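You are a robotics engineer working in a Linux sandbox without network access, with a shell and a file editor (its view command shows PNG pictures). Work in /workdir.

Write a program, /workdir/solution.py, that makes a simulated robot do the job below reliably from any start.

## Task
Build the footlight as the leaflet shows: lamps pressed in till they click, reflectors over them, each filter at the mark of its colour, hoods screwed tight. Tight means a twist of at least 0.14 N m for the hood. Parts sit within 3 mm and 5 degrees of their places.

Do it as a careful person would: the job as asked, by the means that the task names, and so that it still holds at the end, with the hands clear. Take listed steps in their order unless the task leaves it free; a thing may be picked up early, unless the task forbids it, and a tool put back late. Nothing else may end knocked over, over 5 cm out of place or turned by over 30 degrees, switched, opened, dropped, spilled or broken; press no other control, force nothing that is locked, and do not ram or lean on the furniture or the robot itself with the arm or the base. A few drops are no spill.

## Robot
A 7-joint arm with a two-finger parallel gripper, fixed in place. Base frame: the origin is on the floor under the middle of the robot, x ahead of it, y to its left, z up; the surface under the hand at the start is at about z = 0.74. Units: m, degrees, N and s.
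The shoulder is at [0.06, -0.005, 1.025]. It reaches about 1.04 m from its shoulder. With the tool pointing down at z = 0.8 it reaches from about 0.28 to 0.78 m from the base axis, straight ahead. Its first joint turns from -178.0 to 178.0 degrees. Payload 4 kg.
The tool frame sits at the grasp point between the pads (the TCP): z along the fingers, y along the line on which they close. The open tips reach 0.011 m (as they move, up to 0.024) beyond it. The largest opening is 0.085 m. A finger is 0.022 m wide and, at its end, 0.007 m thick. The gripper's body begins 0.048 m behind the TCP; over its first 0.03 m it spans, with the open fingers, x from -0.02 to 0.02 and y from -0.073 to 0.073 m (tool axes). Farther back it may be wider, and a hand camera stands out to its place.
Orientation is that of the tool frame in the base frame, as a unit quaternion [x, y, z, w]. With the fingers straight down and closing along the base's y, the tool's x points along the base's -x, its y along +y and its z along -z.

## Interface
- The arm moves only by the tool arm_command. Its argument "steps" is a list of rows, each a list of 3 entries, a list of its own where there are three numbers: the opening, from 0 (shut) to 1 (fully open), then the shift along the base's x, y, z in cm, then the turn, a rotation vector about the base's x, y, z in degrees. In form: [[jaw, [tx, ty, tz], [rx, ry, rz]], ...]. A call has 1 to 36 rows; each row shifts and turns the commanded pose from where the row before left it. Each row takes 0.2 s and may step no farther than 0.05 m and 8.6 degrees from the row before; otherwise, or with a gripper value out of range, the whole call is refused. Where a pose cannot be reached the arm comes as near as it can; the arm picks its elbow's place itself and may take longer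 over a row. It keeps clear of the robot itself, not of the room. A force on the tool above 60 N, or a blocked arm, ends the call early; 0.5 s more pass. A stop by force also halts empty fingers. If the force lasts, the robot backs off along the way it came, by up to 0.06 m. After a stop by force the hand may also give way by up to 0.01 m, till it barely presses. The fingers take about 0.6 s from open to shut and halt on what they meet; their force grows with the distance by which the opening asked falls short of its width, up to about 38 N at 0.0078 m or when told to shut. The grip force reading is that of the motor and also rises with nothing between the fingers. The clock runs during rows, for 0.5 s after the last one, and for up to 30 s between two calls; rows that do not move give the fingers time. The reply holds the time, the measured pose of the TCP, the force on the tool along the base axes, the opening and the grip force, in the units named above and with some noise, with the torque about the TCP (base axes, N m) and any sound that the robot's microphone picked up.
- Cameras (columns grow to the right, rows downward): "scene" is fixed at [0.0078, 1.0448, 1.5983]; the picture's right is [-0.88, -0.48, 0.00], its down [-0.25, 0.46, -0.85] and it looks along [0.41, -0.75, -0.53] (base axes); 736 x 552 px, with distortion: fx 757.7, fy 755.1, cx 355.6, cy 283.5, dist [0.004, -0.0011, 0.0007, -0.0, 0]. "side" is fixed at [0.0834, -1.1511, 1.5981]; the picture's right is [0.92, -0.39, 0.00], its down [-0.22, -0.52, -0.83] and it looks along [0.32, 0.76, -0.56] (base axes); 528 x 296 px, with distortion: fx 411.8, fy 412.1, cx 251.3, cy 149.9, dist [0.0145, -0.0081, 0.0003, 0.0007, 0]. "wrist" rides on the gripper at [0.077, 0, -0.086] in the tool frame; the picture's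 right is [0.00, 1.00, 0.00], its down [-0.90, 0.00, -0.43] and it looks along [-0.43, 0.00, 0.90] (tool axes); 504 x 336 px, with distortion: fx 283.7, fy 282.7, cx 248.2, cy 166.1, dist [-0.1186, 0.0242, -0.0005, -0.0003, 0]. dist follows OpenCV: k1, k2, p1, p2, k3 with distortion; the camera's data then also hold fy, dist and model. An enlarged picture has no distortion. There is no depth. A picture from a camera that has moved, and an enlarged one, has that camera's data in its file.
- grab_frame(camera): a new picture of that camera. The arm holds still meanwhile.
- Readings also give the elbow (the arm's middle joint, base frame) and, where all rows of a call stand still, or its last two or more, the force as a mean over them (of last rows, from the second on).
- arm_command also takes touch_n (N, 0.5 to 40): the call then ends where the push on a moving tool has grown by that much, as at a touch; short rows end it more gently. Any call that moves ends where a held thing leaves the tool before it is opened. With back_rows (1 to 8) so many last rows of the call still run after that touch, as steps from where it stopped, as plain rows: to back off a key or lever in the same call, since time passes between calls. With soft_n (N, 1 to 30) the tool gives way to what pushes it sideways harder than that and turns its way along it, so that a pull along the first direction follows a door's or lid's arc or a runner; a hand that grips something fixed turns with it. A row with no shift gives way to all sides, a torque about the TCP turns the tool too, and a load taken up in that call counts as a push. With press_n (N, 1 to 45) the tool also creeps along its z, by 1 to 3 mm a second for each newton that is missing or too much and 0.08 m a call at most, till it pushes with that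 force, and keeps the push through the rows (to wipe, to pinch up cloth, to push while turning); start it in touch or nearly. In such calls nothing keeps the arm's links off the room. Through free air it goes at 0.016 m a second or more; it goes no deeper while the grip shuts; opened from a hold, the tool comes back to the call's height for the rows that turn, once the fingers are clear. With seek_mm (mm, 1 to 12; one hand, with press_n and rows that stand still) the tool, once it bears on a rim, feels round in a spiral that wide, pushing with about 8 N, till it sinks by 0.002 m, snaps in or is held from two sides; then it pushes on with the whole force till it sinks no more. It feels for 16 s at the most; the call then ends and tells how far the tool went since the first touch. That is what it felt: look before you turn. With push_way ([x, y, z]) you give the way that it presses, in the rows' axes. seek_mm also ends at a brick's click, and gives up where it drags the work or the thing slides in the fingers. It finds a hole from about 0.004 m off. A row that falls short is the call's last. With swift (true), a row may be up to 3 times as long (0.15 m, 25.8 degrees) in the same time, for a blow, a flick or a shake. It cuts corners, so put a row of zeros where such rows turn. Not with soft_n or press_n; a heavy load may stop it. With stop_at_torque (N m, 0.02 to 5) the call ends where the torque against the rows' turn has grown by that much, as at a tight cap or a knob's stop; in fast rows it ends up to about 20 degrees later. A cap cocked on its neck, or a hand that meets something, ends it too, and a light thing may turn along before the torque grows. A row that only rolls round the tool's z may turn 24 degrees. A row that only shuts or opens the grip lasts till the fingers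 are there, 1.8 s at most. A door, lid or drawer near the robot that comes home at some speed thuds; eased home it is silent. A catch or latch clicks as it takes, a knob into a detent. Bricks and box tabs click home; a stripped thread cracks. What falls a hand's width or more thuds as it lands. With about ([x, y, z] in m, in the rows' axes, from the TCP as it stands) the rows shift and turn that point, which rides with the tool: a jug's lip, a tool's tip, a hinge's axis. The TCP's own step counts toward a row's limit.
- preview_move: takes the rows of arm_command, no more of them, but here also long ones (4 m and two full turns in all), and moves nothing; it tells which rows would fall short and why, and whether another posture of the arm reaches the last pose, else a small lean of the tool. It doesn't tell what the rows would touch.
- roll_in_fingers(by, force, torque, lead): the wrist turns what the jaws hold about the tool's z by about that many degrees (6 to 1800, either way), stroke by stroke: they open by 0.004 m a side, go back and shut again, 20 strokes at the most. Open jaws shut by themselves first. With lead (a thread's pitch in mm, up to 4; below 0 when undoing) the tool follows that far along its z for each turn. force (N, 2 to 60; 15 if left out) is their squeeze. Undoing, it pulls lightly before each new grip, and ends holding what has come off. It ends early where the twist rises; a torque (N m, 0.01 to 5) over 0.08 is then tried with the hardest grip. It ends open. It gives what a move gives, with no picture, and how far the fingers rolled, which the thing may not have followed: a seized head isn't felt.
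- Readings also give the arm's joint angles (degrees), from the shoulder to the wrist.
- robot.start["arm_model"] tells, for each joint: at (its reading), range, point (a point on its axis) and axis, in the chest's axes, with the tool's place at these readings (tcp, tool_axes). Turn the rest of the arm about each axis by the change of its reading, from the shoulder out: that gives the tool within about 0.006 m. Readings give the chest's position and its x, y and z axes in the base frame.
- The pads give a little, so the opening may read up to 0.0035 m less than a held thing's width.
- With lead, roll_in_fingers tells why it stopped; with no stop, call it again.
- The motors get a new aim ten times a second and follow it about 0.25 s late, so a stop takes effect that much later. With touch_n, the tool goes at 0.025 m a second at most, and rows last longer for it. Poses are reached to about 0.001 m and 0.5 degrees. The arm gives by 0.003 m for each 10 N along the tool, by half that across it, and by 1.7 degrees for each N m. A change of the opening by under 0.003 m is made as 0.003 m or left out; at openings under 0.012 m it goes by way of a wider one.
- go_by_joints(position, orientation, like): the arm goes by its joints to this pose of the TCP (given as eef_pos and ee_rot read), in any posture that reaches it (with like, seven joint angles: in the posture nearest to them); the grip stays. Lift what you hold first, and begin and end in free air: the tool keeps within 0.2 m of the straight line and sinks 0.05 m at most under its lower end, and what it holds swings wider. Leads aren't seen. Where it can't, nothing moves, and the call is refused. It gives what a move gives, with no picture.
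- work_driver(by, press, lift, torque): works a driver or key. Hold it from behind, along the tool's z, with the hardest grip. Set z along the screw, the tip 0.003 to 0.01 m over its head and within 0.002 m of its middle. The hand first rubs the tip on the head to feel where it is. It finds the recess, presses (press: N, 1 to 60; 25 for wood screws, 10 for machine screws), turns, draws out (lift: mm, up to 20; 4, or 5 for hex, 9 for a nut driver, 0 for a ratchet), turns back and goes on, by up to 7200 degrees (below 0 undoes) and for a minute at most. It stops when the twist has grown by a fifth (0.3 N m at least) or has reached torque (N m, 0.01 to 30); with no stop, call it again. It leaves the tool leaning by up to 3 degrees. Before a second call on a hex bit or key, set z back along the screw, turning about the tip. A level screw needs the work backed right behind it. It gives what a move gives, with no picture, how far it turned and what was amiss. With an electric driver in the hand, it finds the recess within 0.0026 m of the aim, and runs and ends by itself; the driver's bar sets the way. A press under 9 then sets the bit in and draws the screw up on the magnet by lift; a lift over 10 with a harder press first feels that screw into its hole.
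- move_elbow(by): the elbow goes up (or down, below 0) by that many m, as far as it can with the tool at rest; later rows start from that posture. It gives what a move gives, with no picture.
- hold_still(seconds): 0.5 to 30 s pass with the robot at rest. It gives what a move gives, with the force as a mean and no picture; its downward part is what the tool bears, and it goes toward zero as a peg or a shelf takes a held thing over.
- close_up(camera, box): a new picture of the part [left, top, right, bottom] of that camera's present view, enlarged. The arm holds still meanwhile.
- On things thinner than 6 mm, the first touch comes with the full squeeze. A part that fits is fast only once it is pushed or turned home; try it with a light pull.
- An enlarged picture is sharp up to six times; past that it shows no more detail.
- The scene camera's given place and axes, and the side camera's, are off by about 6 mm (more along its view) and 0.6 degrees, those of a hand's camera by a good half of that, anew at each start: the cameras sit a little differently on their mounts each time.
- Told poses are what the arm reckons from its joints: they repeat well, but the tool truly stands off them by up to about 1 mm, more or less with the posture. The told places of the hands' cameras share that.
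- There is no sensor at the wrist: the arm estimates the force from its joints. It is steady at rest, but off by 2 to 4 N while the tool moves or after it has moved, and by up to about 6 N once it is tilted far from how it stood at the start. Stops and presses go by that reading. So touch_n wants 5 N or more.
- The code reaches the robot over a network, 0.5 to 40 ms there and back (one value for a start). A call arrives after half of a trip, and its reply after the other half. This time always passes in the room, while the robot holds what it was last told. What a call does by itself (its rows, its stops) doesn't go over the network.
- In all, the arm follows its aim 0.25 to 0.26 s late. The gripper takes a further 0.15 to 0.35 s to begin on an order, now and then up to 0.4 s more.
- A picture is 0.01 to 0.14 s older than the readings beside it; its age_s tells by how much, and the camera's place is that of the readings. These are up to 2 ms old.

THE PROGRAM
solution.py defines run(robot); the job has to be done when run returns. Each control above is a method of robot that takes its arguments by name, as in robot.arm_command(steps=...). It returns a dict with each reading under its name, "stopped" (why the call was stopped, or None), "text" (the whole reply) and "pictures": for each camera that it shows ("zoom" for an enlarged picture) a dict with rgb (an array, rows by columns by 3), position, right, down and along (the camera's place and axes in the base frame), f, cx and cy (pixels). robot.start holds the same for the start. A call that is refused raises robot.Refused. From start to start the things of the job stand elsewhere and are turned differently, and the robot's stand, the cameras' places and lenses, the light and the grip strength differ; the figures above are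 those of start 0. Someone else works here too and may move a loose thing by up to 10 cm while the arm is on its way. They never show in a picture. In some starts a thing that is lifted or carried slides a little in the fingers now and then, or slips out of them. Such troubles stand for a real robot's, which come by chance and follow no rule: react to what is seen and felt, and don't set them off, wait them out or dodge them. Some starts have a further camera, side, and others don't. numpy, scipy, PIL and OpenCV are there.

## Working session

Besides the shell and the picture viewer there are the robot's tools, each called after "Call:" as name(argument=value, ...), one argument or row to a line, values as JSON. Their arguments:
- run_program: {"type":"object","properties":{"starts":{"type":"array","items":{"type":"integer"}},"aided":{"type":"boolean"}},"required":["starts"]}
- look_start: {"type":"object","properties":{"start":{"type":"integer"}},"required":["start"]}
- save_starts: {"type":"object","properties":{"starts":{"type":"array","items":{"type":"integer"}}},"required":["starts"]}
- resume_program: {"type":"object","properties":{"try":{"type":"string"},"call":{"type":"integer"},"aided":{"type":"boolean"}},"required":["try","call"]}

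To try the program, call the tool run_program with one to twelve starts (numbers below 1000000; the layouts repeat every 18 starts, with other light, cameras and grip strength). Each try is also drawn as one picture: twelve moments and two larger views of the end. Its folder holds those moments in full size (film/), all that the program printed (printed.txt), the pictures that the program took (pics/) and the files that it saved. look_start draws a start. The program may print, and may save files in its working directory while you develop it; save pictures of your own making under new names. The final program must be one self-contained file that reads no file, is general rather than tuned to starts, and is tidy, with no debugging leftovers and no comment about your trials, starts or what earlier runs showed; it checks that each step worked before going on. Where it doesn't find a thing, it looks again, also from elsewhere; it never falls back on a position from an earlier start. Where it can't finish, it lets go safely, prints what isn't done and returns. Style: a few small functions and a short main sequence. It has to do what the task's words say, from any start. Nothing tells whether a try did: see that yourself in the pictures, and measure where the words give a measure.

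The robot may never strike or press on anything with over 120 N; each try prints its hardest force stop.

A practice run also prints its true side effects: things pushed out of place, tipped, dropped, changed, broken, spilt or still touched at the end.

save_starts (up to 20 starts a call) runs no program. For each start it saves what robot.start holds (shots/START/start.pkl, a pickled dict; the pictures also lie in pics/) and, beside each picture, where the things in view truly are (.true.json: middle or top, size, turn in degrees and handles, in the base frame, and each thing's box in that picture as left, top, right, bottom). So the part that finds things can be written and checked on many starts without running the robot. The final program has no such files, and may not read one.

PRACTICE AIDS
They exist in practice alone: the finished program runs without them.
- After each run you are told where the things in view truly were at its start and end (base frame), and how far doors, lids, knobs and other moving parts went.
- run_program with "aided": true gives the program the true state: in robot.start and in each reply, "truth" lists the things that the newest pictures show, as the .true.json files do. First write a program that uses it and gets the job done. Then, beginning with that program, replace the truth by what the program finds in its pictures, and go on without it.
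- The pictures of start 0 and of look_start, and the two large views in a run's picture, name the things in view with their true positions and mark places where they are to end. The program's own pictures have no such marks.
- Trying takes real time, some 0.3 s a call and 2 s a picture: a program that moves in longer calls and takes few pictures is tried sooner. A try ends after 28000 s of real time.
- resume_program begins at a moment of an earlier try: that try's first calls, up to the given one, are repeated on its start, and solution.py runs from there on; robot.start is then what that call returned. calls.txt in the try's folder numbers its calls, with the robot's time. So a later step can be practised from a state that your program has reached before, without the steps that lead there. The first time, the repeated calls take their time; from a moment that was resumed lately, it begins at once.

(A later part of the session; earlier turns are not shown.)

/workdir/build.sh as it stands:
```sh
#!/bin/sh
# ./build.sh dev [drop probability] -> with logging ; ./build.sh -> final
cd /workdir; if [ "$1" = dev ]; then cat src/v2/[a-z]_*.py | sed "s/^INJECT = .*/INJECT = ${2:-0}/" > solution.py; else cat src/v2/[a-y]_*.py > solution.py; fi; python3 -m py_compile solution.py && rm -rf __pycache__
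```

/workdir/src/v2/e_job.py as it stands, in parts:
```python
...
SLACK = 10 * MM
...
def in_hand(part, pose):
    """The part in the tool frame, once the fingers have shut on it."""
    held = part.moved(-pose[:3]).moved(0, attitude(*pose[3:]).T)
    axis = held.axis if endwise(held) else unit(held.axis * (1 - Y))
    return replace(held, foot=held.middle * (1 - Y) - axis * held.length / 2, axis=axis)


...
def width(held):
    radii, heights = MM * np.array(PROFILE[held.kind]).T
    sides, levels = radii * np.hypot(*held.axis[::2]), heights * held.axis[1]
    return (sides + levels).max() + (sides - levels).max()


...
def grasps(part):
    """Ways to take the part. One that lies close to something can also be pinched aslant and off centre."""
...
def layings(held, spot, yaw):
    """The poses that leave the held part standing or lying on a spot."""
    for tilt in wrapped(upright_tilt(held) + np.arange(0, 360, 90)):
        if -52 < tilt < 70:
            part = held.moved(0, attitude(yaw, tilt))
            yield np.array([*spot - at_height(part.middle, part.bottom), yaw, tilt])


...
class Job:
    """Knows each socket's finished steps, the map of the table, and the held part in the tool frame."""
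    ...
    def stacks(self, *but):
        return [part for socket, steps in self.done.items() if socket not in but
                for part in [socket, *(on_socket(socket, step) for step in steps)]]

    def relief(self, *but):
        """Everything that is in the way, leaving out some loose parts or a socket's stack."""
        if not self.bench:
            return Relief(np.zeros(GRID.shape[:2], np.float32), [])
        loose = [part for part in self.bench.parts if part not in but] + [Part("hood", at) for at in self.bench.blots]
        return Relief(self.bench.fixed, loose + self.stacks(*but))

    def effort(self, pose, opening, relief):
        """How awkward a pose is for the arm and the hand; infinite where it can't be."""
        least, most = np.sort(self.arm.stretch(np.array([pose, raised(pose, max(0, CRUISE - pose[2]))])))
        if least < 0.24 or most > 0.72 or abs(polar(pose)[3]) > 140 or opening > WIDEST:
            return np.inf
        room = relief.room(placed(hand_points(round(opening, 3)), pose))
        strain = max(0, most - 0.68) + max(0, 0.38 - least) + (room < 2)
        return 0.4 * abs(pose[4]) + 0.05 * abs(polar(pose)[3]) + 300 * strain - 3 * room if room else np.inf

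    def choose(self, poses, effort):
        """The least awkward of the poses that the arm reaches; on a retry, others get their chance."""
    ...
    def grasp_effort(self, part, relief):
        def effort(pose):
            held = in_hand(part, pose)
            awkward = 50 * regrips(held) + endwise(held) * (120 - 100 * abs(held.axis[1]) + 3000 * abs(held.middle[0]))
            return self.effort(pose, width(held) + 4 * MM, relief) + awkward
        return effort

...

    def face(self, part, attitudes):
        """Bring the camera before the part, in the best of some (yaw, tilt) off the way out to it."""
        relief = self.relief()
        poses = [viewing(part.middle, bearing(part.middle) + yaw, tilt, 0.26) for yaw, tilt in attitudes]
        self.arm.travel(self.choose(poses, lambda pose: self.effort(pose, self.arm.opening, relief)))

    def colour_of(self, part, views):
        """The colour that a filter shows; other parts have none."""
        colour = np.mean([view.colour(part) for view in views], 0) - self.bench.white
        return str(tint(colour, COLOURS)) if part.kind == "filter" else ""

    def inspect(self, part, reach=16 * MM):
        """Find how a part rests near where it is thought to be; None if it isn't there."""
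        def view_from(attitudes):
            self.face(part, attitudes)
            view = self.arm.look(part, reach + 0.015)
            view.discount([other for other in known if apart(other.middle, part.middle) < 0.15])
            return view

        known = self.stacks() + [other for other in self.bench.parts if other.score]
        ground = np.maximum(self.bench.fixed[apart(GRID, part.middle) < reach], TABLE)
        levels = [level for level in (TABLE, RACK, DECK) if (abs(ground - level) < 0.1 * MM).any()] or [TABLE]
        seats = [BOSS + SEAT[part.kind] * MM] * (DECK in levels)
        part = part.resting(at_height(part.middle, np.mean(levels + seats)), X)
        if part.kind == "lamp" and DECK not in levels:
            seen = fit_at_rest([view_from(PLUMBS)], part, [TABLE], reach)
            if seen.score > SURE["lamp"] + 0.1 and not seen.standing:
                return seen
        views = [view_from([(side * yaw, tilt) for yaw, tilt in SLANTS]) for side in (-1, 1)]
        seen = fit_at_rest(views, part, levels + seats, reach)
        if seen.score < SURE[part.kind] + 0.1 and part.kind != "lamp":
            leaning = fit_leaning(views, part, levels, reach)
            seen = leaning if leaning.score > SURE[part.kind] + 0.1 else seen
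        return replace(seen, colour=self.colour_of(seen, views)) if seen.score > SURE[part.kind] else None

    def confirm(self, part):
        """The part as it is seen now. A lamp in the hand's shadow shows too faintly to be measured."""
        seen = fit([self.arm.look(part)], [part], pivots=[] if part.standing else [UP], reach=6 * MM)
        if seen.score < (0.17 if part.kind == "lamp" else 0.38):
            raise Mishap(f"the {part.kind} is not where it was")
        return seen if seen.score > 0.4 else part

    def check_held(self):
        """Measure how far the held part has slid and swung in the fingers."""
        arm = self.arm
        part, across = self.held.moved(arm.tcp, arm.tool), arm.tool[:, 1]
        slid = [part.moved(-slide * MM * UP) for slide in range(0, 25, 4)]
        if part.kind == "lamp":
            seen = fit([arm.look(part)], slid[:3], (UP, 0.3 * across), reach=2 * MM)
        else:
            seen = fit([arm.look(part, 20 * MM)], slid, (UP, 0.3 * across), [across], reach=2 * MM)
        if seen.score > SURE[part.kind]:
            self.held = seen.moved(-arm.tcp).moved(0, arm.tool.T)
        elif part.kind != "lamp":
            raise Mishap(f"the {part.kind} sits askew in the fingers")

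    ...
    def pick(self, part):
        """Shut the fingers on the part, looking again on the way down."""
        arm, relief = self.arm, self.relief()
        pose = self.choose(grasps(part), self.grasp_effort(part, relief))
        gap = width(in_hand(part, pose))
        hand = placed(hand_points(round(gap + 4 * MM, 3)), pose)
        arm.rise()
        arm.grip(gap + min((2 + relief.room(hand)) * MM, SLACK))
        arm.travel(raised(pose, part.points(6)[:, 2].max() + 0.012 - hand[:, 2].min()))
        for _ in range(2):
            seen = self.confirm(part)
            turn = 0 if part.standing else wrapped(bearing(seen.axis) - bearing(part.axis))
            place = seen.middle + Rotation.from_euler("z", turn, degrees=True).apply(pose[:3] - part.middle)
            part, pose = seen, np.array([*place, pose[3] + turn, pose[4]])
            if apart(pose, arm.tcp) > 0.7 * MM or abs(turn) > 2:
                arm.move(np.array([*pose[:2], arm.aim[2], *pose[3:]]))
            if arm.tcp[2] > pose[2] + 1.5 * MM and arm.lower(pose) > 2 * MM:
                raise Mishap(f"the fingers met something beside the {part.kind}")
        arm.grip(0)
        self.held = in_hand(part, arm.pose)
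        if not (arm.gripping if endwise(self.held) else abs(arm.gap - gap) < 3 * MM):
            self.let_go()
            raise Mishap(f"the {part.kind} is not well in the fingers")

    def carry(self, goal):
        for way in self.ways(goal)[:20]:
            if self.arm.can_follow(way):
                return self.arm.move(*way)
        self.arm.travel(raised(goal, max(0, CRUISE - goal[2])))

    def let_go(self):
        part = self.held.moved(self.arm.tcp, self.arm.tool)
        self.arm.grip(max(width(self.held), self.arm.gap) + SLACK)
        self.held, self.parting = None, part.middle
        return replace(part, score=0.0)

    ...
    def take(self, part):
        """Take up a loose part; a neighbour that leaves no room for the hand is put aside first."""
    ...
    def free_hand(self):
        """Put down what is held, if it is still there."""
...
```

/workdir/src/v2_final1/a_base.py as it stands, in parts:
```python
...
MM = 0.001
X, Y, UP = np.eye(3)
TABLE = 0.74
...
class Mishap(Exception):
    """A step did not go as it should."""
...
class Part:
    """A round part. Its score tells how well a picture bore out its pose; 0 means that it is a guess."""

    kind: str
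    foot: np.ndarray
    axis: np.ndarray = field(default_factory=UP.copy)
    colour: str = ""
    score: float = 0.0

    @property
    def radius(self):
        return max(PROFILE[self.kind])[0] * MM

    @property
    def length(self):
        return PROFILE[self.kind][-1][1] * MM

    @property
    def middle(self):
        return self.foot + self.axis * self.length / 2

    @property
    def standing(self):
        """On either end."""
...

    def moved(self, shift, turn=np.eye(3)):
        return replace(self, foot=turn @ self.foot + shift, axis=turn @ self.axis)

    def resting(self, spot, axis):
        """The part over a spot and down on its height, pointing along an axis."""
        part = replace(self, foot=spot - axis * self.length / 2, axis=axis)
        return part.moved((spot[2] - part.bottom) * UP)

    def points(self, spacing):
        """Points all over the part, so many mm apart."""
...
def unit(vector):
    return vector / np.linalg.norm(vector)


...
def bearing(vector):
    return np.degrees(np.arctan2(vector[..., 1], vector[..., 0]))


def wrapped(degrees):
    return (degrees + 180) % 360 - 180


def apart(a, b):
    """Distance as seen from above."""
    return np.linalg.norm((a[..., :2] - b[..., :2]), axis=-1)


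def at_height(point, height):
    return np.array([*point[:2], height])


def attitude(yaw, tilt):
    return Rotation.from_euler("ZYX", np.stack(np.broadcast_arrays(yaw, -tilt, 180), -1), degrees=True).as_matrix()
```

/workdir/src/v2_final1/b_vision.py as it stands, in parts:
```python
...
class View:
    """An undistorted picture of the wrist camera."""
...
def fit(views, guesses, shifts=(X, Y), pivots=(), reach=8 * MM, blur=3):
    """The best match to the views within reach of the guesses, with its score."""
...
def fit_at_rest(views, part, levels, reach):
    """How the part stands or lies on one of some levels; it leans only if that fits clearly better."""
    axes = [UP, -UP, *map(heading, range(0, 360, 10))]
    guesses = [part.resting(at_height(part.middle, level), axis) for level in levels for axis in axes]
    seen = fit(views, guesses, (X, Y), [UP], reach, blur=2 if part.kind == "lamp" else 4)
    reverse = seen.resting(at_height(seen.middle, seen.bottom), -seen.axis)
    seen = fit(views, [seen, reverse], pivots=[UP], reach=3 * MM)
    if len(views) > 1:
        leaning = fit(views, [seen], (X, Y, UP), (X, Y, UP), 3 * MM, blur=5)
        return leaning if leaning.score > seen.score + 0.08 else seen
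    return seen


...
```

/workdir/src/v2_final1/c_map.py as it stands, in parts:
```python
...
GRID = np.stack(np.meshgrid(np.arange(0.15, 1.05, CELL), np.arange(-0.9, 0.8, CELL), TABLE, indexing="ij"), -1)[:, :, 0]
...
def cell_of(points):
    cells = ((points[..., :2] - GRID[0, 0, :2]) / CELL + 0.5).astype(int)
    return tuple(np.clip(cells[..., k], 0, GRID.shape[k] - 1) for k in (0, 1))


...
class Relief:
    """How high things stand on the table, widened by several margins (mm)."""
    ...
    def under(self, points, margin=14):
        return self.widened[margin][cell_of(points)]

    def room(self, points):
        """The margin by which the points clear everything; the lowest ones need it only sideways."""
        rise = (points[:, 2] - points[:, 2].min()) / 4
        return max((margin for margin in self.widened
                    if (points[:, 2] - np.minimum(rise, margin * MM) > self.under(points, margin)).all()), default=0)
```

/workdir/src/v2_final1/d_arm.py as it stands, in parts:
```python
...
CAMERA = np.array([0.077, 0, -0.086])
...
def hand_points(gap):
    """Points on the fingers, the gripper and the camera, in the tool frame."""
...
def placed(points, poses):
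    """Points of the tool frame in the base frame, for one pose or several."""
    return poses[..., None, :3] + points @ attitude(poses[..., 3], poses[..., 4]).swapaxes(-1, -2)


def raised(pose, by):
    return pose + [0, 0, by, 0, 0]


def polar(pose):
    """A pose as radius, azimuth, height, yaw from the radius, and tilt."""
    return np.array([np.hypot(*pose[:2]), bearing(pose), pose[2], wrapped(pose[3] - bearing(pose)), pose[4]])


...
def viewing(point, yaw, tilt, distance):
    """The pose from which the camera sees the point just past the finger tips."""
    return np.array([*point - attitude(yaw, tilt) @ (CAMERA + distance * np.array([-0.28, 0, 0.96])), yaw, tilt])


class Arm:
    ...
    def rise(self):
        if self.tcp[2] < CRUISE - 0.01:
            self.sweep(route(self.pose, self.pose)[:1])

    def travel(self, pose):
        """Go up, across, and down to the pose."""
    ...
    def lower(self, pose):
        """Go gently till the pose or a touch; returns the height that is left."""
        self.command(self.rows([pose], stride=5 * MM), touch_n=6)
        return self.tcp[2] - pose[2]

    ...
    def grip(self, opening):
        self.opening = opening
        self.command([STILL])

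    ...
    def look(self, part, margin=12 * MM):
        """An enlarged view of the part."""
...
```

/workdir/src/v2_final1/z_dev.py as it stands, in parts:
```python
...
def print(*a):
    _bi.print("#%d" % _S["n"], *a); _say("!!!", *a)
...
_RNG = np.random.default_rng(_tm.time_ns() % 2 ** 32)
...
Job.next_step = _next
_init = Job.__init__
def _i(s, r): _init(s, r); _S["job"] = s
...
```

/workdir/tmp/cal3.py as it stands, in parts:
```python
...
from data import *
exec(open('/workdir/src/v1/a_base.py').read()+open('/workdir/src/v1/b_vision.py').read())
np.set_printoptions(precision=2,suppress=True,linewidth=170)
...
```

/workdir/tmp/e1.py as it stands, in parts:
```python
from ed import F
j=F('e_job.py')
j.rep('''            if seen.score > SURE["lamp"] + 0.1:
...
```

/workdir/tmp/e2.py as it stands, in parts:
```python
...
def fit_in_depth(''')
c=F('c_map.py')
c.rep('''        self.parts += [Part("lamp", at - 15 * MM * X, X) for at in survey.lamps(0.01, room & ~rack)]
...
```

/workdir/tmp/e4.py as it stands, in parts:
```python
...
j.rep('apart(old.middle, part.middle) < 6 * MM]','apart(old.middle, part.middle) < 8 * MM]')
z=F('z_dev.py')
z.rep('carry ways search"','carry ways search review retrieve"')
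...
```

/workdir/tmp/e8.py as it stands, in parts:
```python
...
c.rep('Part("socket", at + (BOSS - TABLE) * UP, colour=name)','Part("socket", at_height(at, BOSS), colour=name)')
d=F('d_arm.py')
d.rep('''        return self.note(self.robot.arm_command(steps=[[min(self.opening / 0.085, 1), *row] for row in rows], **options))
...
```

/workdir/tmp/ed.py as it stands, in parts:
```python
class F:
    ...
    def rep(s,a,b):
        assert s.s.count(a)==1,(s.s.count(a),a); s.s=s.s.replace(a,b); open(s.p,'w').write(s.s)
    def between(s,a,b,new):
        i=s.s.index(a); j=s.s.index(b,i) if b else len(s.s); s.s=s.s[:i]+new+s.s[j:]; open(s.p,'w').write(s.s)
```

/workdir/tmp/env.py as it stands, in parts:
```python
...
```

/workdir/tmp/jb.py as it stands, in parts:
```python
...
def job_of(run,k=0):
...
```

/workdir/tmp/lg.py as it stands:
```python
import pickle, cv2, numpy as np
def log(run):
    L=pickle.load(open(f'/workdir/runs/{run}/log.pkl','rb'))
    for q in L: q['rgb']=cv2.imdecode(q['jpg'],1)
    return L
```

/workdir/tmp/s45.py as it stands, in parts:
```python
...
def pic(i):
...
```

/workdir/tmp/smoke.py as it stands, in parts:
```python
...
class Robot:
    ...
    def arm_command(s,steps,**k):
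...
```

View /workdir/tmp/o.png

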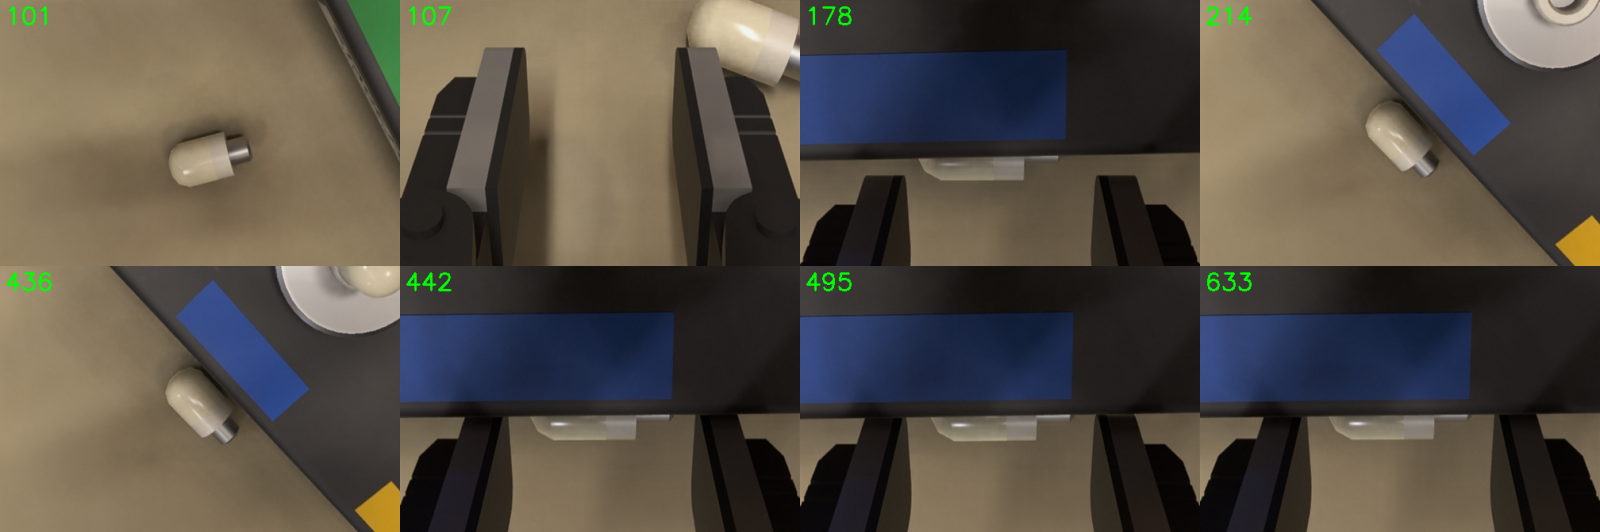

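```bash
cd /workdir/tmp && cat > s46.py <<'E'
from s45 import *
from jb import *
import glob
ids=sorted(int(f[4:7]) for f in glob.glob('p68/*_zoom.png')); print([i for i in ids if 150<i<260])
j,L=job_of('032_start68'); j.retries=0
j.bench.parts=[p for p in j.bench.parts if p.kind!='lamp']
for k,s in enumerate(j.done):
    if s.colour!='red': j.done[s]+=['lamp','click']
R=j.relief()
def hides(R,part,pose):
    P=part.points(4); P=P[P[:,2]>=part.middle[2]]
    rays=P+np.linspace(0,.6,40)[:,None,None]*(placed(CAMERA[None],pose)-P)
    return (rays[...,2]<R.under(rays,1)).any(0).mean()
lamp=Part('lamp',0*UP).resting(np.array([.394,-.173,TABLE]),unit(np.array([.946,.325,0])))
for i in [i for i in ids if 175<i<186]+[442,495,633]:
    d=pic(i); T=d['tool']; pose=np.array([*d['tcp'],bearing(T[:,1])+90,np.degrees(np.arcsin(T[2,0]))])
    r=fit([View(d,mount)],[lamp],pivots=[UP],reach=6*MM); print(i,pose,'%.2f'%r.score,(r.middle-lamp.middle)/MM,'hid %.2f'%hides(R,lamp,pose))
G=grasps(lamp); e=j.grasp_effort(lamp,R); E=np.array([e(g) for g in G])
for k in np.argsort(E)[:14]:
    g=G[k]; h=in_hand(lamp,g); print('%.0f'%E[k],polar(g)[3:],'room',R.room(placed(hand_points(round(width(h)+4*MM,3)),g)),'ax',h.axis,'hid %.2f %.2f'%(hides(R,lamp,g),hides(R,lamp,raised(g,.027))))
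E
python3 s46.py; sed -n 146,160p ../runs/031_start68/calls.txt
```

```text
[153, 158, 162, 167, 172, 178, 186, 188, 190, 192, 194, 196, 198, 200, 202, 205, 207, 209, 214, 218, 224, 229, 233, 239, 244, 249, 254]
178 [  0.392  -0.17    0.791 -71.769   0.063] 0.18 [ 2.68  -6.968  0.   ] hid 0.71
442 [  0.394  -0.174   0.79  -71.033   0.254] 0.14 [ 1.66  -6.302  0.   ] hid 0.77
495 [  0.394  -0.173   0.791 -71.428   0.075] 0.13 [ 2.028 -6.27   0.   ] hid 0.77
633 [  0.394  -0.174   0.79  -71.08    0.114] 0.15 [ 1.968 -6.184  0.   ] hid 0.77
77 [-47.828   0.   ] room 4 ax [ 0. -1. -0.] hid 1.00 0.67
82 [132.172   0.   ] room 4 ax [0. 1. 0.] hid 0.00 0.00
84 [-48.228   0.   ] room 6 ax [ 0. -1. -0.] hid 0.95 0.58
88 [131.772   0.   ] room 6 ax [0. 1. 0.] hid 0.00 0.00
99 [-32.987   0.   ] room 2 ax [ 0.259 -0.966 -0.   ] hid 0.92 0.53
100 [-63.406   0.   ] room 2 ax [-0.259 -0.966 -0.   ] hid 0.89 0.53
102 [116.594   0.   ] room 2 ax [0.259 0.966 0.   ] hid 0.00 0.00
370 [-47.334   0.   ] room 1 ax [ 0. -1. -0.] hid 1.00 0.77
370 [-47.334   0.   ] room 1 ax [ 0. -1. -0.] hid 1.00 0.77
375 [132.666   0.   ] room 1 ax [0. 1. 0.] hid 0.00 0.00
375 [132.666   0.   ] room 1 ax [0. 1. 0.] hid 0.00 0.00
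inf [133.469  45.   ] room 0 ax [0. 1. 0.] hid 0.00 0.00
inf [132.962  15.   ] room 0 ax [-0.  1.  0.] hid 0.00 0.00
inf [133.236  30.   ] room 0 ax [-0.  1.  0.] hid 0.00 0.00
146 223.0 s preview_move
147 224.1 s arm_command
148 228.1 s arm_command
149 229.4 s arm_command
150 229.4 s close_up
151 231.7 s arm_command
152 233.0 s arm_command
153 234.7 s arm_command
154 237.7 s go_by_joints
155 238.8 s arm_command
156 240.4 s arm_command
157 240.5 s close_up
158 241.8 s arm_command
159 241.8 s close_up
160 243.1 s arm_command
```

```bash
cd /workdir && cat > solution.py <<'E'
def run(robot):
    print(robot.start["eef_pos"], robot.start["finger_gap"], robot.start["force"])
    j = robot.start["finger_gap"] / 0.085
    robot.grab_frame(camera="wrist")
    r = robot.arm_command(steps=[[j, [0, 0, -0.45], [0, 0, 0]]] * 6, touch_n=6)
    print(r["text"])
    robot.grab_frame(camera="wrist")
    r = robot.hold_still(seconds=0.5)
    print(r["eef_pos"], r["force"])
E
```

```text
(no output)
```

Call:
resume_program(
  try="031_start68",
  call=149,
)

```text
start 68: the program ran to its end; ended at 232 s after 4 calls; force stops 0; side effects: none; picture: runs/033_start68/film.png
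truly, at the start (base frame, m): footlight housing middle [0.468, -0.221, 0.768], turned -160.0 degrees; reflector middle [0.659, 0.188, 0.76], turned 154.0 degrees; red filter middle [0.735, -0.208, 0.75], turned -10.0 degrees; reflector middle [0.639, -0.036, 0.76], turned 165.0 degrees; green filter middle [0.749, -0.355, 0.75], turned 109.0 degrees; reflector middle [0.862, 0.131, 0.76], turned -13.0 degrees; blue filter middle [0.765, -0.132, 0.75], turned 158.0 degrees; reflector middle [0.726, -0.014, 0.76], turned -16.0 degrees; yellow filter middle [0.711, -0.287, 0.75], turned -97.0 degrees; lamp middle [0.477, 0.195, 0.748], turned 13.0 degrees; hood middle [0.37, -0.436, 0.77], turned -80.0 degrees; lamp middle [0.671, 0.116, 0.748], turned -136.0 degrees; hood middle [0.4, -0.628, 0.77], turned -93.0 degrees; lamp middle [0.467, -0.029, 0.748], turned -21.0 degrees; hood middle [0.657, -0.391, 0.77], turned -107.0 degrees; lamp middle [0.548, -0.071, 0.748], turned 144.0 degrees
truly, at the end (base frame, m): footlight housing middle [0.468, -0.221, 0.768], turned -160.0 degrees; reflector middle [0.659, 0.188, 0.76], turned 154.0 degrees; red filter middle [0.735, -0.208, 0.75], turned -10.0 degrees; reflector middle [0.639, -0.036, 0.76], turned 165.0 degrees; green filter middle [0.749, -0.355, 0.75], turned 109.0 degrees; reflector middle [0.862, 0.131, 0.76], turned -13.0 degrees; blue filter middle [0.765, -0.132, 0.75], turned 158.0 degrees; reflector middle [0.726, -0.014, 0.76], turned -16.0 degrees; yellow filter middle [0.711, -0.287, 0.75], turned -97.0 degrees; lamp middle [0.477, 0.195, 0.748], turned 13.0 degrees; hood middle [0.37, -0.436, 0.77], turned -80.0 degrees; lamp middle [0.671, 0.116, 0.748], turned -136.0 degrees; hood middle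 [0.4, -0.628, 0.77], turned -93.0 degrees; lamp middle [0.395, -0.173, 0.748], turned 108.0 degrees; hood middle [0.657, -0.391, 0.77], turned -107.0 degrees; lamp middle [0.548, -0.071, 0.748], turned 144.0 degrees
[0.3921, -0.1702, 0.7914] 0.034 [-0.3, -0.3, 1.3]
t: 231.1
eef_pos: [0.3923, -0.1702, 0.764]
ee_rot: [0.81, -0.586, 0.001, -0.001]
force: [-0.7, -0.4, 0.6]
moment: [0.01, -0.21, -0.04]
finger_gap: 0.034
grasp_force: 0.0
joint angles: [-19.3, 36.7, 11.2, 120.9, -16.9, 23.9, -27.9]
elbow: [0.296, -0.088, 1.3618]
joints allow a turn about the tool's z of: [200.0, -290.0]
chest position: [0.0, 0.0, 1.0249]
chest axes: [[1.0, 0.0, 0.0], [0.0, 1.0, 0.0], [0.0, 0.0, 1.0]]
[0.3924, -0.1703, 0.7644] [-0.6, -0.4, 0.8]
```

```bash
cd /workdir/tmp && cat ed.py && cat > p1.py <<'E'
from ed import F
f=F('a_base.py')
f.rep('''    def moved(self, shift''','''    @property
    def crown(self):
        """Points on the upper half."""
        points = self.points(8)
        return points[points[:, 2] > self.middle[2]]

    def moved(self, shift''')
f=F('b_vision.py')
f.rep("return leaning if leaning.score > seen.score + 0.08 else seen","return leaning if leaning.score > seen.score + 0.08 and leaning.bottom > TABLE - 2 * MM else seen")
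f=F('c_map.py')
f.rep('''    def room(self, points):''','''    def hides(self, points, eye):
        """The share of the points that don't show from the eye."""
        rays = points + np.linspace(0, 0.6, 40)[:, None, None] * (eye - points)
        return (rays[..., 2] < self.under(rays, 1)).any(axis=0).mean()

    def room(self, points):''')
f=F('d_arm.py')
f.rep('''def raised(pose, by):''','''def hand_at(pose, gap):
    return placed(hand_points(round(gap, 3)), pose)


def eye_at(pose):
    return placed(CAMERA[None], pose)[0]


def raised(pose, by):''')
f=F('e_job.py')
f.rep("room = relief.room(placed(hand_points(round(opening, 3)), pose))","room = relief.room(hand_at(pose, opening))")
f.rep('''    def relief(self, *but):''','''    def known(self):
        """The parts whose poses have been measured."""
        return self.stacks() + [part for part in self.bench.parts if part.score]

    def relief(self, *but):''')
f.rep('''            return self.effort(pose, width(held) + 4 * MM, relief) + awkward
        return effort''','''            return self.effort(pose, width(held) + 4 * MM, relief) + awkward + 30 * relief.hides(crown, eye_at(pose))

        crown = part.crown
        return effort''')
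f.between('    def face(self','    def colour_of','''    def face(self, spot, reach, attitudes):
        """Bring the camera before a spot, in a (yaw, tilt) from which the ground round it shows well."""
        def effort(pose):
            return self.effort(pose, self.arm.opening, relief) + 200 * screens.hides(ground, eye_at(pose))

        relief, screens = self.relief(), Relief(self.bench.fixed, self.known())
        ground = GRID[apart(GRID, spot) < reach][::3]
        ground[:, 2] = np.maximum(screens.under(ground, 1), TABLE) + 5 * MM
        poses = [viewing(spot, bearing(spot) + yaw, tilt, 0.26) for yaw, tilt in attitudes]
        self.arm.travel(self.choose(poses, effort))

''')
f.rep("self.face(part, attitudes)","self.face(part.middle, reach, attitudes)")
f.rep("for other in known if apart(other.middle, part.middle) < 0.15]","for other in self.known() if apart(other.middle, part.middle) < 0.15]")
f.rep('''        known = self.stacks() + [other for other in self.bench.parts if other.score]
''','')
f.between('    def confirm(self','    def check_held','''    def confirm(self, part, relief):
        """The part as it is seen now. A hidden one, or a lamp in the hand's shadow, can't be measured."""
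        seen = fit([self.arm.look(part)], [part], pivots=[] if part.standing else [UP], reach=6 * MM)
        shown = 1 - relief.hides(part.crown, eye_at(self.arm.pose))
        if seen.score < shown * (0.17 if part.kind == "lamp" else 0.38):
            raise Mishap(f"the {part.kind} is not where it was")
        return seen if seen.score > 0.4 else part

''')
f.rep('''        hand = placed(hand_points(round(gap + 4 * MM, 3)), pose)
        arm.rise()
        arm.grip(gap + min((2 + relief.room(hand)) * MM, SLACK))
        arm.travel(raised(pose, part.points(6)[:, 2].max() + 0.012 - hand[:, 2].min()))
''','''        tight, wide = (relief.room(hand_at(pose, gap + slack)) for slack in (4 * MM, SLACK))
        arm.rise()
        arm.grip(gap + (SLACK if wide >= min(tight, 6) else (2 + tight) * MM))
        arm.travel(raised(pose, part.crown[:, 2].max() + 0.012 - hand_at(pose, gap)[:, 2].min()))
''')
f.rep("seen = self.confirm(part)","seen = self.confirm(part, relief)")
E
python3 p1.py && cd .. && diff -r src/v2 src/v2_final1 | head -120; cat tmp/smoke.py | head -40
```

```text
class F:
    def __init__(s,name): s.p='/workdir/src/v2/'+name; s.s=open(s.p).read()
    def rep(s,a,b):
        assert s.s.count(a)==1,(s.s.count(a),a); s.s=s.s.replace(a,b); open(s.p,'w').write(s.s)
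    def between(s,a,b,new):
        i=s.s.index(a); j=s.s.index(b,i) if b else len(s.s); s.s=s.s[:i]+new+s.s[j:]; open(s.p,'w').write(s.s)
diff -r src/v2/a_base.py src/v2_final1/a_base.py
74,79d73
<     @property
<     def crown(self):
<         """Points on the upper half."""
<         points = self.points(8)
<         return points[points[:, 2] > self.middle[2]]
< 
diff -r src/v2/b_vision.py src/v2_final1/b_vision.py
132c132
<         return leaning if leaning.score > seen.score + 0.08 and leaning.bottom > TABLE - 2 * MM else seen
---
>         return leaning if leaning.score > seen.score + 0.08 else seen
diff -r src/v2/c_map.py src/v2_final1/c_map.py
161,165d160
<     def hides(self, points, eye):
<         """The share of the points that don't show from the eye."""
<         rays = points + np.linspace(0, 0.6, 40)[:, None, None] * (eye - points)
<         return (rays[..., 2] < self.under(rays, 1)).any(axis=0).mean()
< 
diff -r src/v2/d_arm.py src/v2_final1/d_arm.py
31,38d30
< def hand_at(pose, gap):
<     return placed(hand_points(round(gap, 3)), pose)
< 
< 
< def eye_at(pose):
<     return placed(CAMERA[None], pose)[0]
< 
< 
diff -r src/v2/e_job.py src/v2_final1/e_job.py
129,132d128
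<     def known(self):
<         """The parts whose poses have been measured."""
<         return self.stacks() + [part for part in self.bench.parts if part.score]
< 
145c141
<         room = relief.room(hand_at(pose, opening))
---
>         room = relief.room(placed(hand_points(round(opening, 3)), pose))
163,165c159
<             return self.effort(pose, width(held) + 4 * MM, relief) + awkward + 30 * relief.hides(crown, eye_at(pose))
< 
<         crown = part.crown
---
>             return self.effort(pose, width(held) + 4 * MM, relief) + awkward
252,261c246,250
<     def face(self, spot, reach, attitudes):
<         """Bring the camera before a spot, in a (yaw, tilt) from which the ground round it shows well."""
<         def effort(pose):
<             return self.effort(pose, self.arm.opening, relief) + 200 * screens.hides(ground, eye_at(pose))
< 
<         relief, screens = self.relief(), Relief(self.bench.fixed, self.known())
<         ground = GRID[apart(GRID, spot) < reach][::3]
<         ground[:, 2] = np.maximum(screens.under(ground, 1), TABLE) + 5 * MM
<         poses = [viewing(spot, bearing(spot) + yaw, tilt, 0.26) for yaw, tilt in attitudes]
<         self.arm.travel(self.choose(poses, effort))
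---
>     def face(self, part, attitudes):
>         """Bring the camera before the part, in the best of some (yaw, tilt) off the way out to it."""
>         relief = self.relief()
>         poses = [viewing(part.middle, bearing(part.middle) + yaw, tilt, 0.26) for yaw, tilt in attitudes]
>         self.arm.travel(self.choose(poses, lambda pose: self.effort(pose, self.arm.opening, relief)))
271c260
<             self.face(part.middle, reach, attitudes)
---
>             self.face(part, attitudes)
273c262
<             view.discount([other for other in self.known() if apart(other.middle, part.middle) < 0.15])
---
>             view.discount([other for other in known if apart(other.middle, part.middle) < 0.15])
275a265
>         known = self.stacks() + [other for other in self.bench.parts if other.score]
291,292c281,282
<     def confirm(self, part, relief):
<         """The part as it is seen now. A hidden one, or a lamp in the hand's shadow, can't be measured."""
---
>     def confirm(self, part):
>         """The part as it is seen now. A lamp in the hand's shadow shows too faintly to be measured."""
294,295c284
<         shown = 1 - relief.hides(part.crown, eye_at(self.arm.pose))
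<         if seen.score < shown * (0.17 if part.kind == "lamp" else 0.38):
---
>         if seen.score < (0.17 if part.kind == "lamp" else 0.38):
329c318
<         tight, wide = (relief.room(hand_at(pose, gap + slack)) for slack in (4 * MM, SLACK))
---
>         hand = placed(hand_points(round(gap + 4 * MM, 3)), pose)
331,332c320,321
<         arm.grip(gap + (SLACK if wide >= min(tight, 6) else (2 + tight) * MM))
<         arm.travel(raised(pose, part.crown[:, 2].max() + 0.012 - hand_at(pose, gap)[:, 2].min()))
---
>         arm.grip(gap + min((2 + relief.room(hand)) * MM, SLACK))
>         arm.travel(raised(pose, part.points(6)[:, 2].max() + 0.012 - hand[:, 2].min()))
334c323
<             seen = self.confirm(part, relief)
---
>             seen = self.confirm(part)
"""Runs the final build against an ideal fake robot with stubbed fits and random faults; reports lines never reached."""
import sys,glob,pickle,warnings,numpy as np,cv2
sys.path[:0]=['/workdir/tmp']
from lg import log
src=''.join(open(f).read() for f in sorted(glob.glob('/workdir/src/v2/[a-y]_*.py')))
G={}; exec(compile(src,'sol','exec'),G); globals().update({k:v for k,v in G.items() if not k.startswith('__')})
L=log('024_start71'); SUR=L[:12]; rng=np.random.default_rng(int(sys.argv[1])); P=float(sys.argv[2]); hit=set()
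def tr(f,e,a):
    if f.f_code.co_filename!='sol': return
    hit.add(f.f_lineno); return tr
class Robot:
    class Refused(Exception): pass
    def __init__(s):
        s.p=np.array([.45,-.18,1.06]); s.R=Rotation.from_matrix(attitude(0,0)); s.gap=.085; s.n=0
        s.start={**s.read(),'pictures':{'wrist':dict(rgb=np.zeros((336,504,3)),f=283,cx=248,cy=166)},'chest position':[0,0,1.025],'arm_model':{'point':[0,[.06,0,0]]}}
    def read(s,**k): return dict(eef_pos=s.p,ee_rot=s.R.as_quat(),finger_gap=s.gap,force=[0,0,0],**{'joint angles':[0,0,0,0,0,60,0],'stopped':None,**k})
    def arm_command(s,steps,**k):
        assert 1<=len(steps)<=36,len(steps)
        caller=[f for f in iter_frames()]; job=J[0]
        for j,t,r in steps:
            assert 0<=j<=1 and np.linalg.norm(t)<=5 and np.linalg.norm(r)<=8.6,(j,t,r)
            s.p=s.p+np.array(t)/100; s.R=Rotation.from_rotvec(r,degrees=True)*s.R
        names=[f.f_code.co_name for f in caller]
        if j>0: s.gap=j*.085
        elif 'pick' in names and 'grip' in names: s.gap=caller[names.index('pick')].f_locals['gap']
        elif not job.held: s.gap=0
        if 'carry' in names and rng.random()<P: s.gap=0.0 if rng.random()<.7 else s.gap; return s.read(stopped='lost')
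        if 'touch_n' in k and 'press_home' in names and rng.random()>P: s.p=s.p+.005*UP
        if 'touch_n' in k and 'insert' in names: s.p=s.p+(.003 if rng.random()>P else .012)*UP
        return s.read(heard='snap' if 'press_n' in k and rng.random()<.5 else '')
    def preview_move(s,steps): assert len(steps)<=36; return {} if rng.random()>P else {'would fall short':1}
    def go_by_joints(s,position,orientation,like): s.p=np.array(position); s.R=Rotation.from_quat(orientation); return s.read()
    def roll_in_fingers(s,**k): return s.read(stopped='torque')
    def close_up(s,camera,box): assert box[2]>box[0] and box[3]>box[1],box; return {'pictures':{'zoom':L[30]}}
def iter_frames():
    f=sys._getframe()
    while f: yield f; f=f.f_back
def stub(views,guesses,*a,**k):
    names=[f.f_code.co_name for f in iter_frames()]; g=guesses[len(guesses)//2] if 'fit_in_depth' in names else guesses[min(2,len(guesses)-1)] if 'inspect' in names and len(guesses)>2 and guesses[0].kind=='lamp' else guesses[0]
    if 'misfit' in names and rng.random()<P: g=g.moved(.003*X)
```

```bash
cd /workdir/tmp && cat > p2.py <<'E'
from ed import F
f=F('z_dev.py')
f.rep('''_init = Job.__init__''','''WALL = 0
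def _wall(s):
    socks = list(s.done); centre = (socks[0].foot + socks[-1].foot) / 2; along = unit(socks[-1].foot - socks[0].foot); n = np.cross(UP, along)
    old = list(s.bench.parts); moved = []
    for k, kind in enumerate(["lamp", "lamp", "lamp", "reflector", "filter", "filter", "hood"]):
        try:
            s.take(min([p for p in s.bench.parts if p.kind == kind and p not in moved], key=lambda p: apart(p.foot, centre)))
            relief, held, poses = s.relief(), s.held, []
            for _ in range(30):
                d = 0.055 + (_RNG.uniform(0.018, 0.034) if kind == "lamp" else held.radius + _RNG.uniform(0.002, 0.007))
                spot = at_height(centre + along * _RNG.uniform(-0.17, 0.17) + n * _RNG.choice([-1, 1]) * d, TABLE)
                if all(apart(spot, p.middle) > p.radius + held.radius + 0.025 for p in s.bench.parts) and s.bench.inland[cell_of(spot)] > 0.03 and not s.bench.fixed[cell_of(spot)]:
                    yaws = [90, 270] if kind != "lamp" else [0, 180] if k == 0 else _RNG.uniform(0, 360, 3)
                    poses += [q for yaw in yaws for q in layings(held, spot, bearing(along) + yaw) if (held.moved(0, attitude(*q[3:])).axis[2] > 0.9) == (kind != "lamp") and abs(q[4]) < 50]
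            pose = s.choose(poses, lambda q: (np.inf if s.effort(q, width(held) + SLACK, relief) > 200 else 0) + _RNG.random())
            s.carry(pose); s.arm.lower(raised(pose, -0.5 * MM)); part = s.let_go()
            if kind == "lamp" and k < 2:
                out = n * np.sign((part.middle - centre) @ n); reach = ((part.points(3) - part.middle) @ out); left = (part.middle - centre) @ out - 0.055 + reach.min()
                yaw = min([bearing(along), bearing(along) + 180], key=lambda y: abs(wrapped(y - bearing(part.middle))))
                q = np.array([*at_height(part.middle + out * (reach.max() + 0.016), TABLE + 0.027), yaw, 0])
                s.arm.rise(); s.arm.grip(0); s.arm.travel(raised(q, 0.03)); s.arm.lower(q)
                s.arm.lower(q - [*out * (0.009 + left - _RNG.uniform(0.002, 0.005)), 0, 0])
            s.arm.rise(); s.bench.parts.append(part); moved.append(part); print("WALLED", kind, part.colour, part.middle * 1000)
        except Mishap as m:
            print("setup failed:", m); s.free_hand()
    s.bench.parts = old
    raise Mishap("SETUP DONE")
_ns2 = Job.next_step
def _next2(s):
    if WALL and not _S.get("walled"): _S["walled"] = 1; _wall(s)
    return _ns2(s)
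Job.next_step = _next2
_init = Job.__init__''')
E
python3 p2.py && (timeout 500 python3 smoke.py 1 0.1 | tail -5); cd .. && ./build.sh dev && sed -i 's/^WALL = 0/WALL = 1/' solution.py && grep -n "^WALL\|^INJECT\|^MISLEAD" solution.py
```

```text
Mishap: there is no room for the hand
Mishap: there is no room for the hand
Mishap: the lamp can't be turned upright
Not done: lamp at the yellow mark, click at the yellow mark, lamp at the blue mark, click at the blue mark, lamp at the green mark, click at the green mark, lamp at the red mark, click at the red mark, reflector at the yellow mark, reflector at the blue mark, reflector at the green mark, reflector at the red mark, filter at the yellow mark, filter at the blue mark, filter at the green mark, filter at the red mark, hood at the yellow mark, twist at the yellow mark, hood at the blue mark, twist at the blue mark, hood at the green mark, twist at the green mark, hood at the red mark, twist at the red mark
left 24 mishaps 8
1362:INJECT = 0
1373:MISLEAD = 0
1383:WALL = 1
```

```bash
cd /workdir/tmp && (timeout 280 python3 smoke.py 2 0.0 | tail -12 | cut -c1-200) & cd /workdir/tmp; (timeout 280 python3 smoke.py 1 0.1 | tail -12 | cut -c1-200); wait; sed -n 40,70p smoke.py
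```

```text
Mishap: there is no room for the hand
Mishap: lost
Mishap: the lamp can't be turned upright
Mishap: the lamp is not where it was
Mishap: the lamp can't be turned upright
Mishap: there is no room for the hand
Mishap: there is no room for the hand
Mishap: the lamp can't be turned upright
Not done: lamp at the yellow mark, click at the yellow mark, lamp at the blue mark, click at the blue mark, lamp at the green mark, click at the green mark, lamp at the red mark, click at the red mark
left 24 mishaps 8
Mishap: the lamp can't be turned upright
Mishap: the lamp can't be turned upright
Mishap: the lamp can't be turned upright
Mishap: the lamp can't be turned upright
Mishap: the lamp can't be turned upright
Mishap: the lamp can't be turned upright
Mishap: the lamp can't be turned upright
Mishap: the lamp can't be turned upright
Not done: lamp at the yellow mark, click at the yellow mark, lamp at the blue mark, click at the blue mark, lamp at the green mark, click at the green mark, lamp at the red mark, click at the red mark
left 24 mishaps 8
    if 'misfit' in names and rng.random()<P: g=g.moved(.003*X)
    return replace(g,score=.9 if rng.random()>P/3 or 'find_housing' in names else .1)
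G['fit']=stub; J=[]; init=Job.__init__
Job.__init__=lambda s,r:(J.append(s),init(s,r))[1]
Job.look_round=(lambda f:lambda s:(f(s),SUR)[1])(Job.look_round)
Arm.picture=(lambda f:lambda s,b:(f(s,b),L[30])[1])(Arm.picture)
G['calibrate']=lambda S,n:(L[30]['mount'],[at_height([f for k,v,f in S if k==i][0],BOSS) for i in range(n)])
cache={}; Sv=G['Survey']
class Bn(G['Bench']):
    def __init__(s,survey,sockets,stacks):
        if 'b' not in cache: super().__init__(survey,sockets,stacks); cache['b']=dict(s.__dict__); cache['p']=[replace(p) for p in s.parts]
        s.__dict__.update(cache['b']); s.parts=[replace(p) for p in cache['p'] if len(J[0].done) and (not J[0].bench or rng.random()>P)]; s.blots=list(s.blots)
G['Survey']=lambda p,m:cache.get('s') or cache.setdefault('s',Sv(p,m)); G['Bench']=Bn
sys.settrace(tr); G['run'](Robot()); sys.settrace(None)
print('left',len(J[0].left()),'mishaps',J[0].mishaps); pickle.dump((src,hit),open(f'/workdir/tmp/hit{sys.argv[1]}.pkl','wb'))
```

```bash
cd /workdir/tmp && sed 's#src/v2/#src/v2_final1/#' smoke.py > smoke_old.py && (timeout 500 python3 smoke_old.py 2 0.0 | tail -4 | cut -c1-200)
```

```text
Mishap: the lamp can't be turned upright
Mishap: the lamp can't be turned upright
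Not done: lamp at the yellow mark, click at the yellow mark, lamp at the blue mark, click at the blue mark, lamp at the green mark, click at the green mark, lamp at the red mark, click at the red mark
left 24 mishaps 8
```

```bash
cd /workdir/tmp && sed -i 's/guesses\[min(2,len(guesses)-1)\]/guesses[min(20,len(guesses)-1)]/' smoke.py && ( (timeout 550 python3 smoke.py 2 0.0 | tail -3 | cut -c1-200) & (timeout 550 python3 smoke.py 1 0.07 | tail -12 | cut -c1-200); wait)
```

```text
Mishap: the lamp can't be turned upright
Mishap: the lamp can't be turned upright
Mishap: lost
Mishap: the lamp can't be turned upright
Mishap: lost
Mishap: there is no room for the hand
Mishap: the lamp can't be turned upright
Mishap: the lamp can't be turned upright
Mishap: lost
Mishap: lost
Not done: lamp at the green mark, click at the green mark, lamp at the red mark, click at the red mark, reflector at the yellow mark, reflector at the blue mark, reflector at the green mark, reflector
left 20 mishaps 16
Mishap: the lamp can't be turned upright
Not done: lamp at the green mark, click at the green mark, lamp at the red mark, click at the red mark, reflector at the yellow mark, reflector at the blue mark, reflector at the green mark, reflector
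left 20 mishaps 21
```

```bash
cd /workdir/tmp && sed -i 's/guesses\[min(20,len(guesses)-1)\]/guesses[min(int(rng.choice([11,12,29,28,2])),len(guesses)-1)]/' smoke.py && ( (timeout 550 python3 smoke.py 2 0.0 | tail -3 | cut -c1-200) & (timeout 550 python3 smoke.py 1 0.05 | tail -12 | cut -c1-200); wait)
```

```text
Mishap: no filter is to be seen
Not done: filter at the yellow mark, filter at the blue mark, filter at the green mark, filter at the red mark, hood at the yellow mark, twist at the yellow mark, hood at the blue mark, twist at the b
left 12 mishaps 8
Mishap: lost
Mishap: lost
Mishap: the filter is not in its place
Mishap: no filter is to be seen
Mishap: no filter is to be seen
Mishap: no filter is to be seen
Mishap: no filter is to be seen
Mishap: no filter is to be seen
Mishap: no filter is to be seen
Mishap: no filter is to be seen
Not done: filter at the yellow mark, filter at the blue mark, filter at the green mark, filter at the red mark, hood at the yellow mark, twist at the yellow mark, hood at the blue mark, twist at the b
left 12 mishaps 12
```

```bash
cd /workdir/tmp && sed -i "s/^sys.settrace(tr)/Job.colour_of=lambda s,p,v:p.colour\nsys.settrace(tr)/" smoke.py; grep -n "^WALL" ../solution.py
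```

```text
1383:WALL = 1
```

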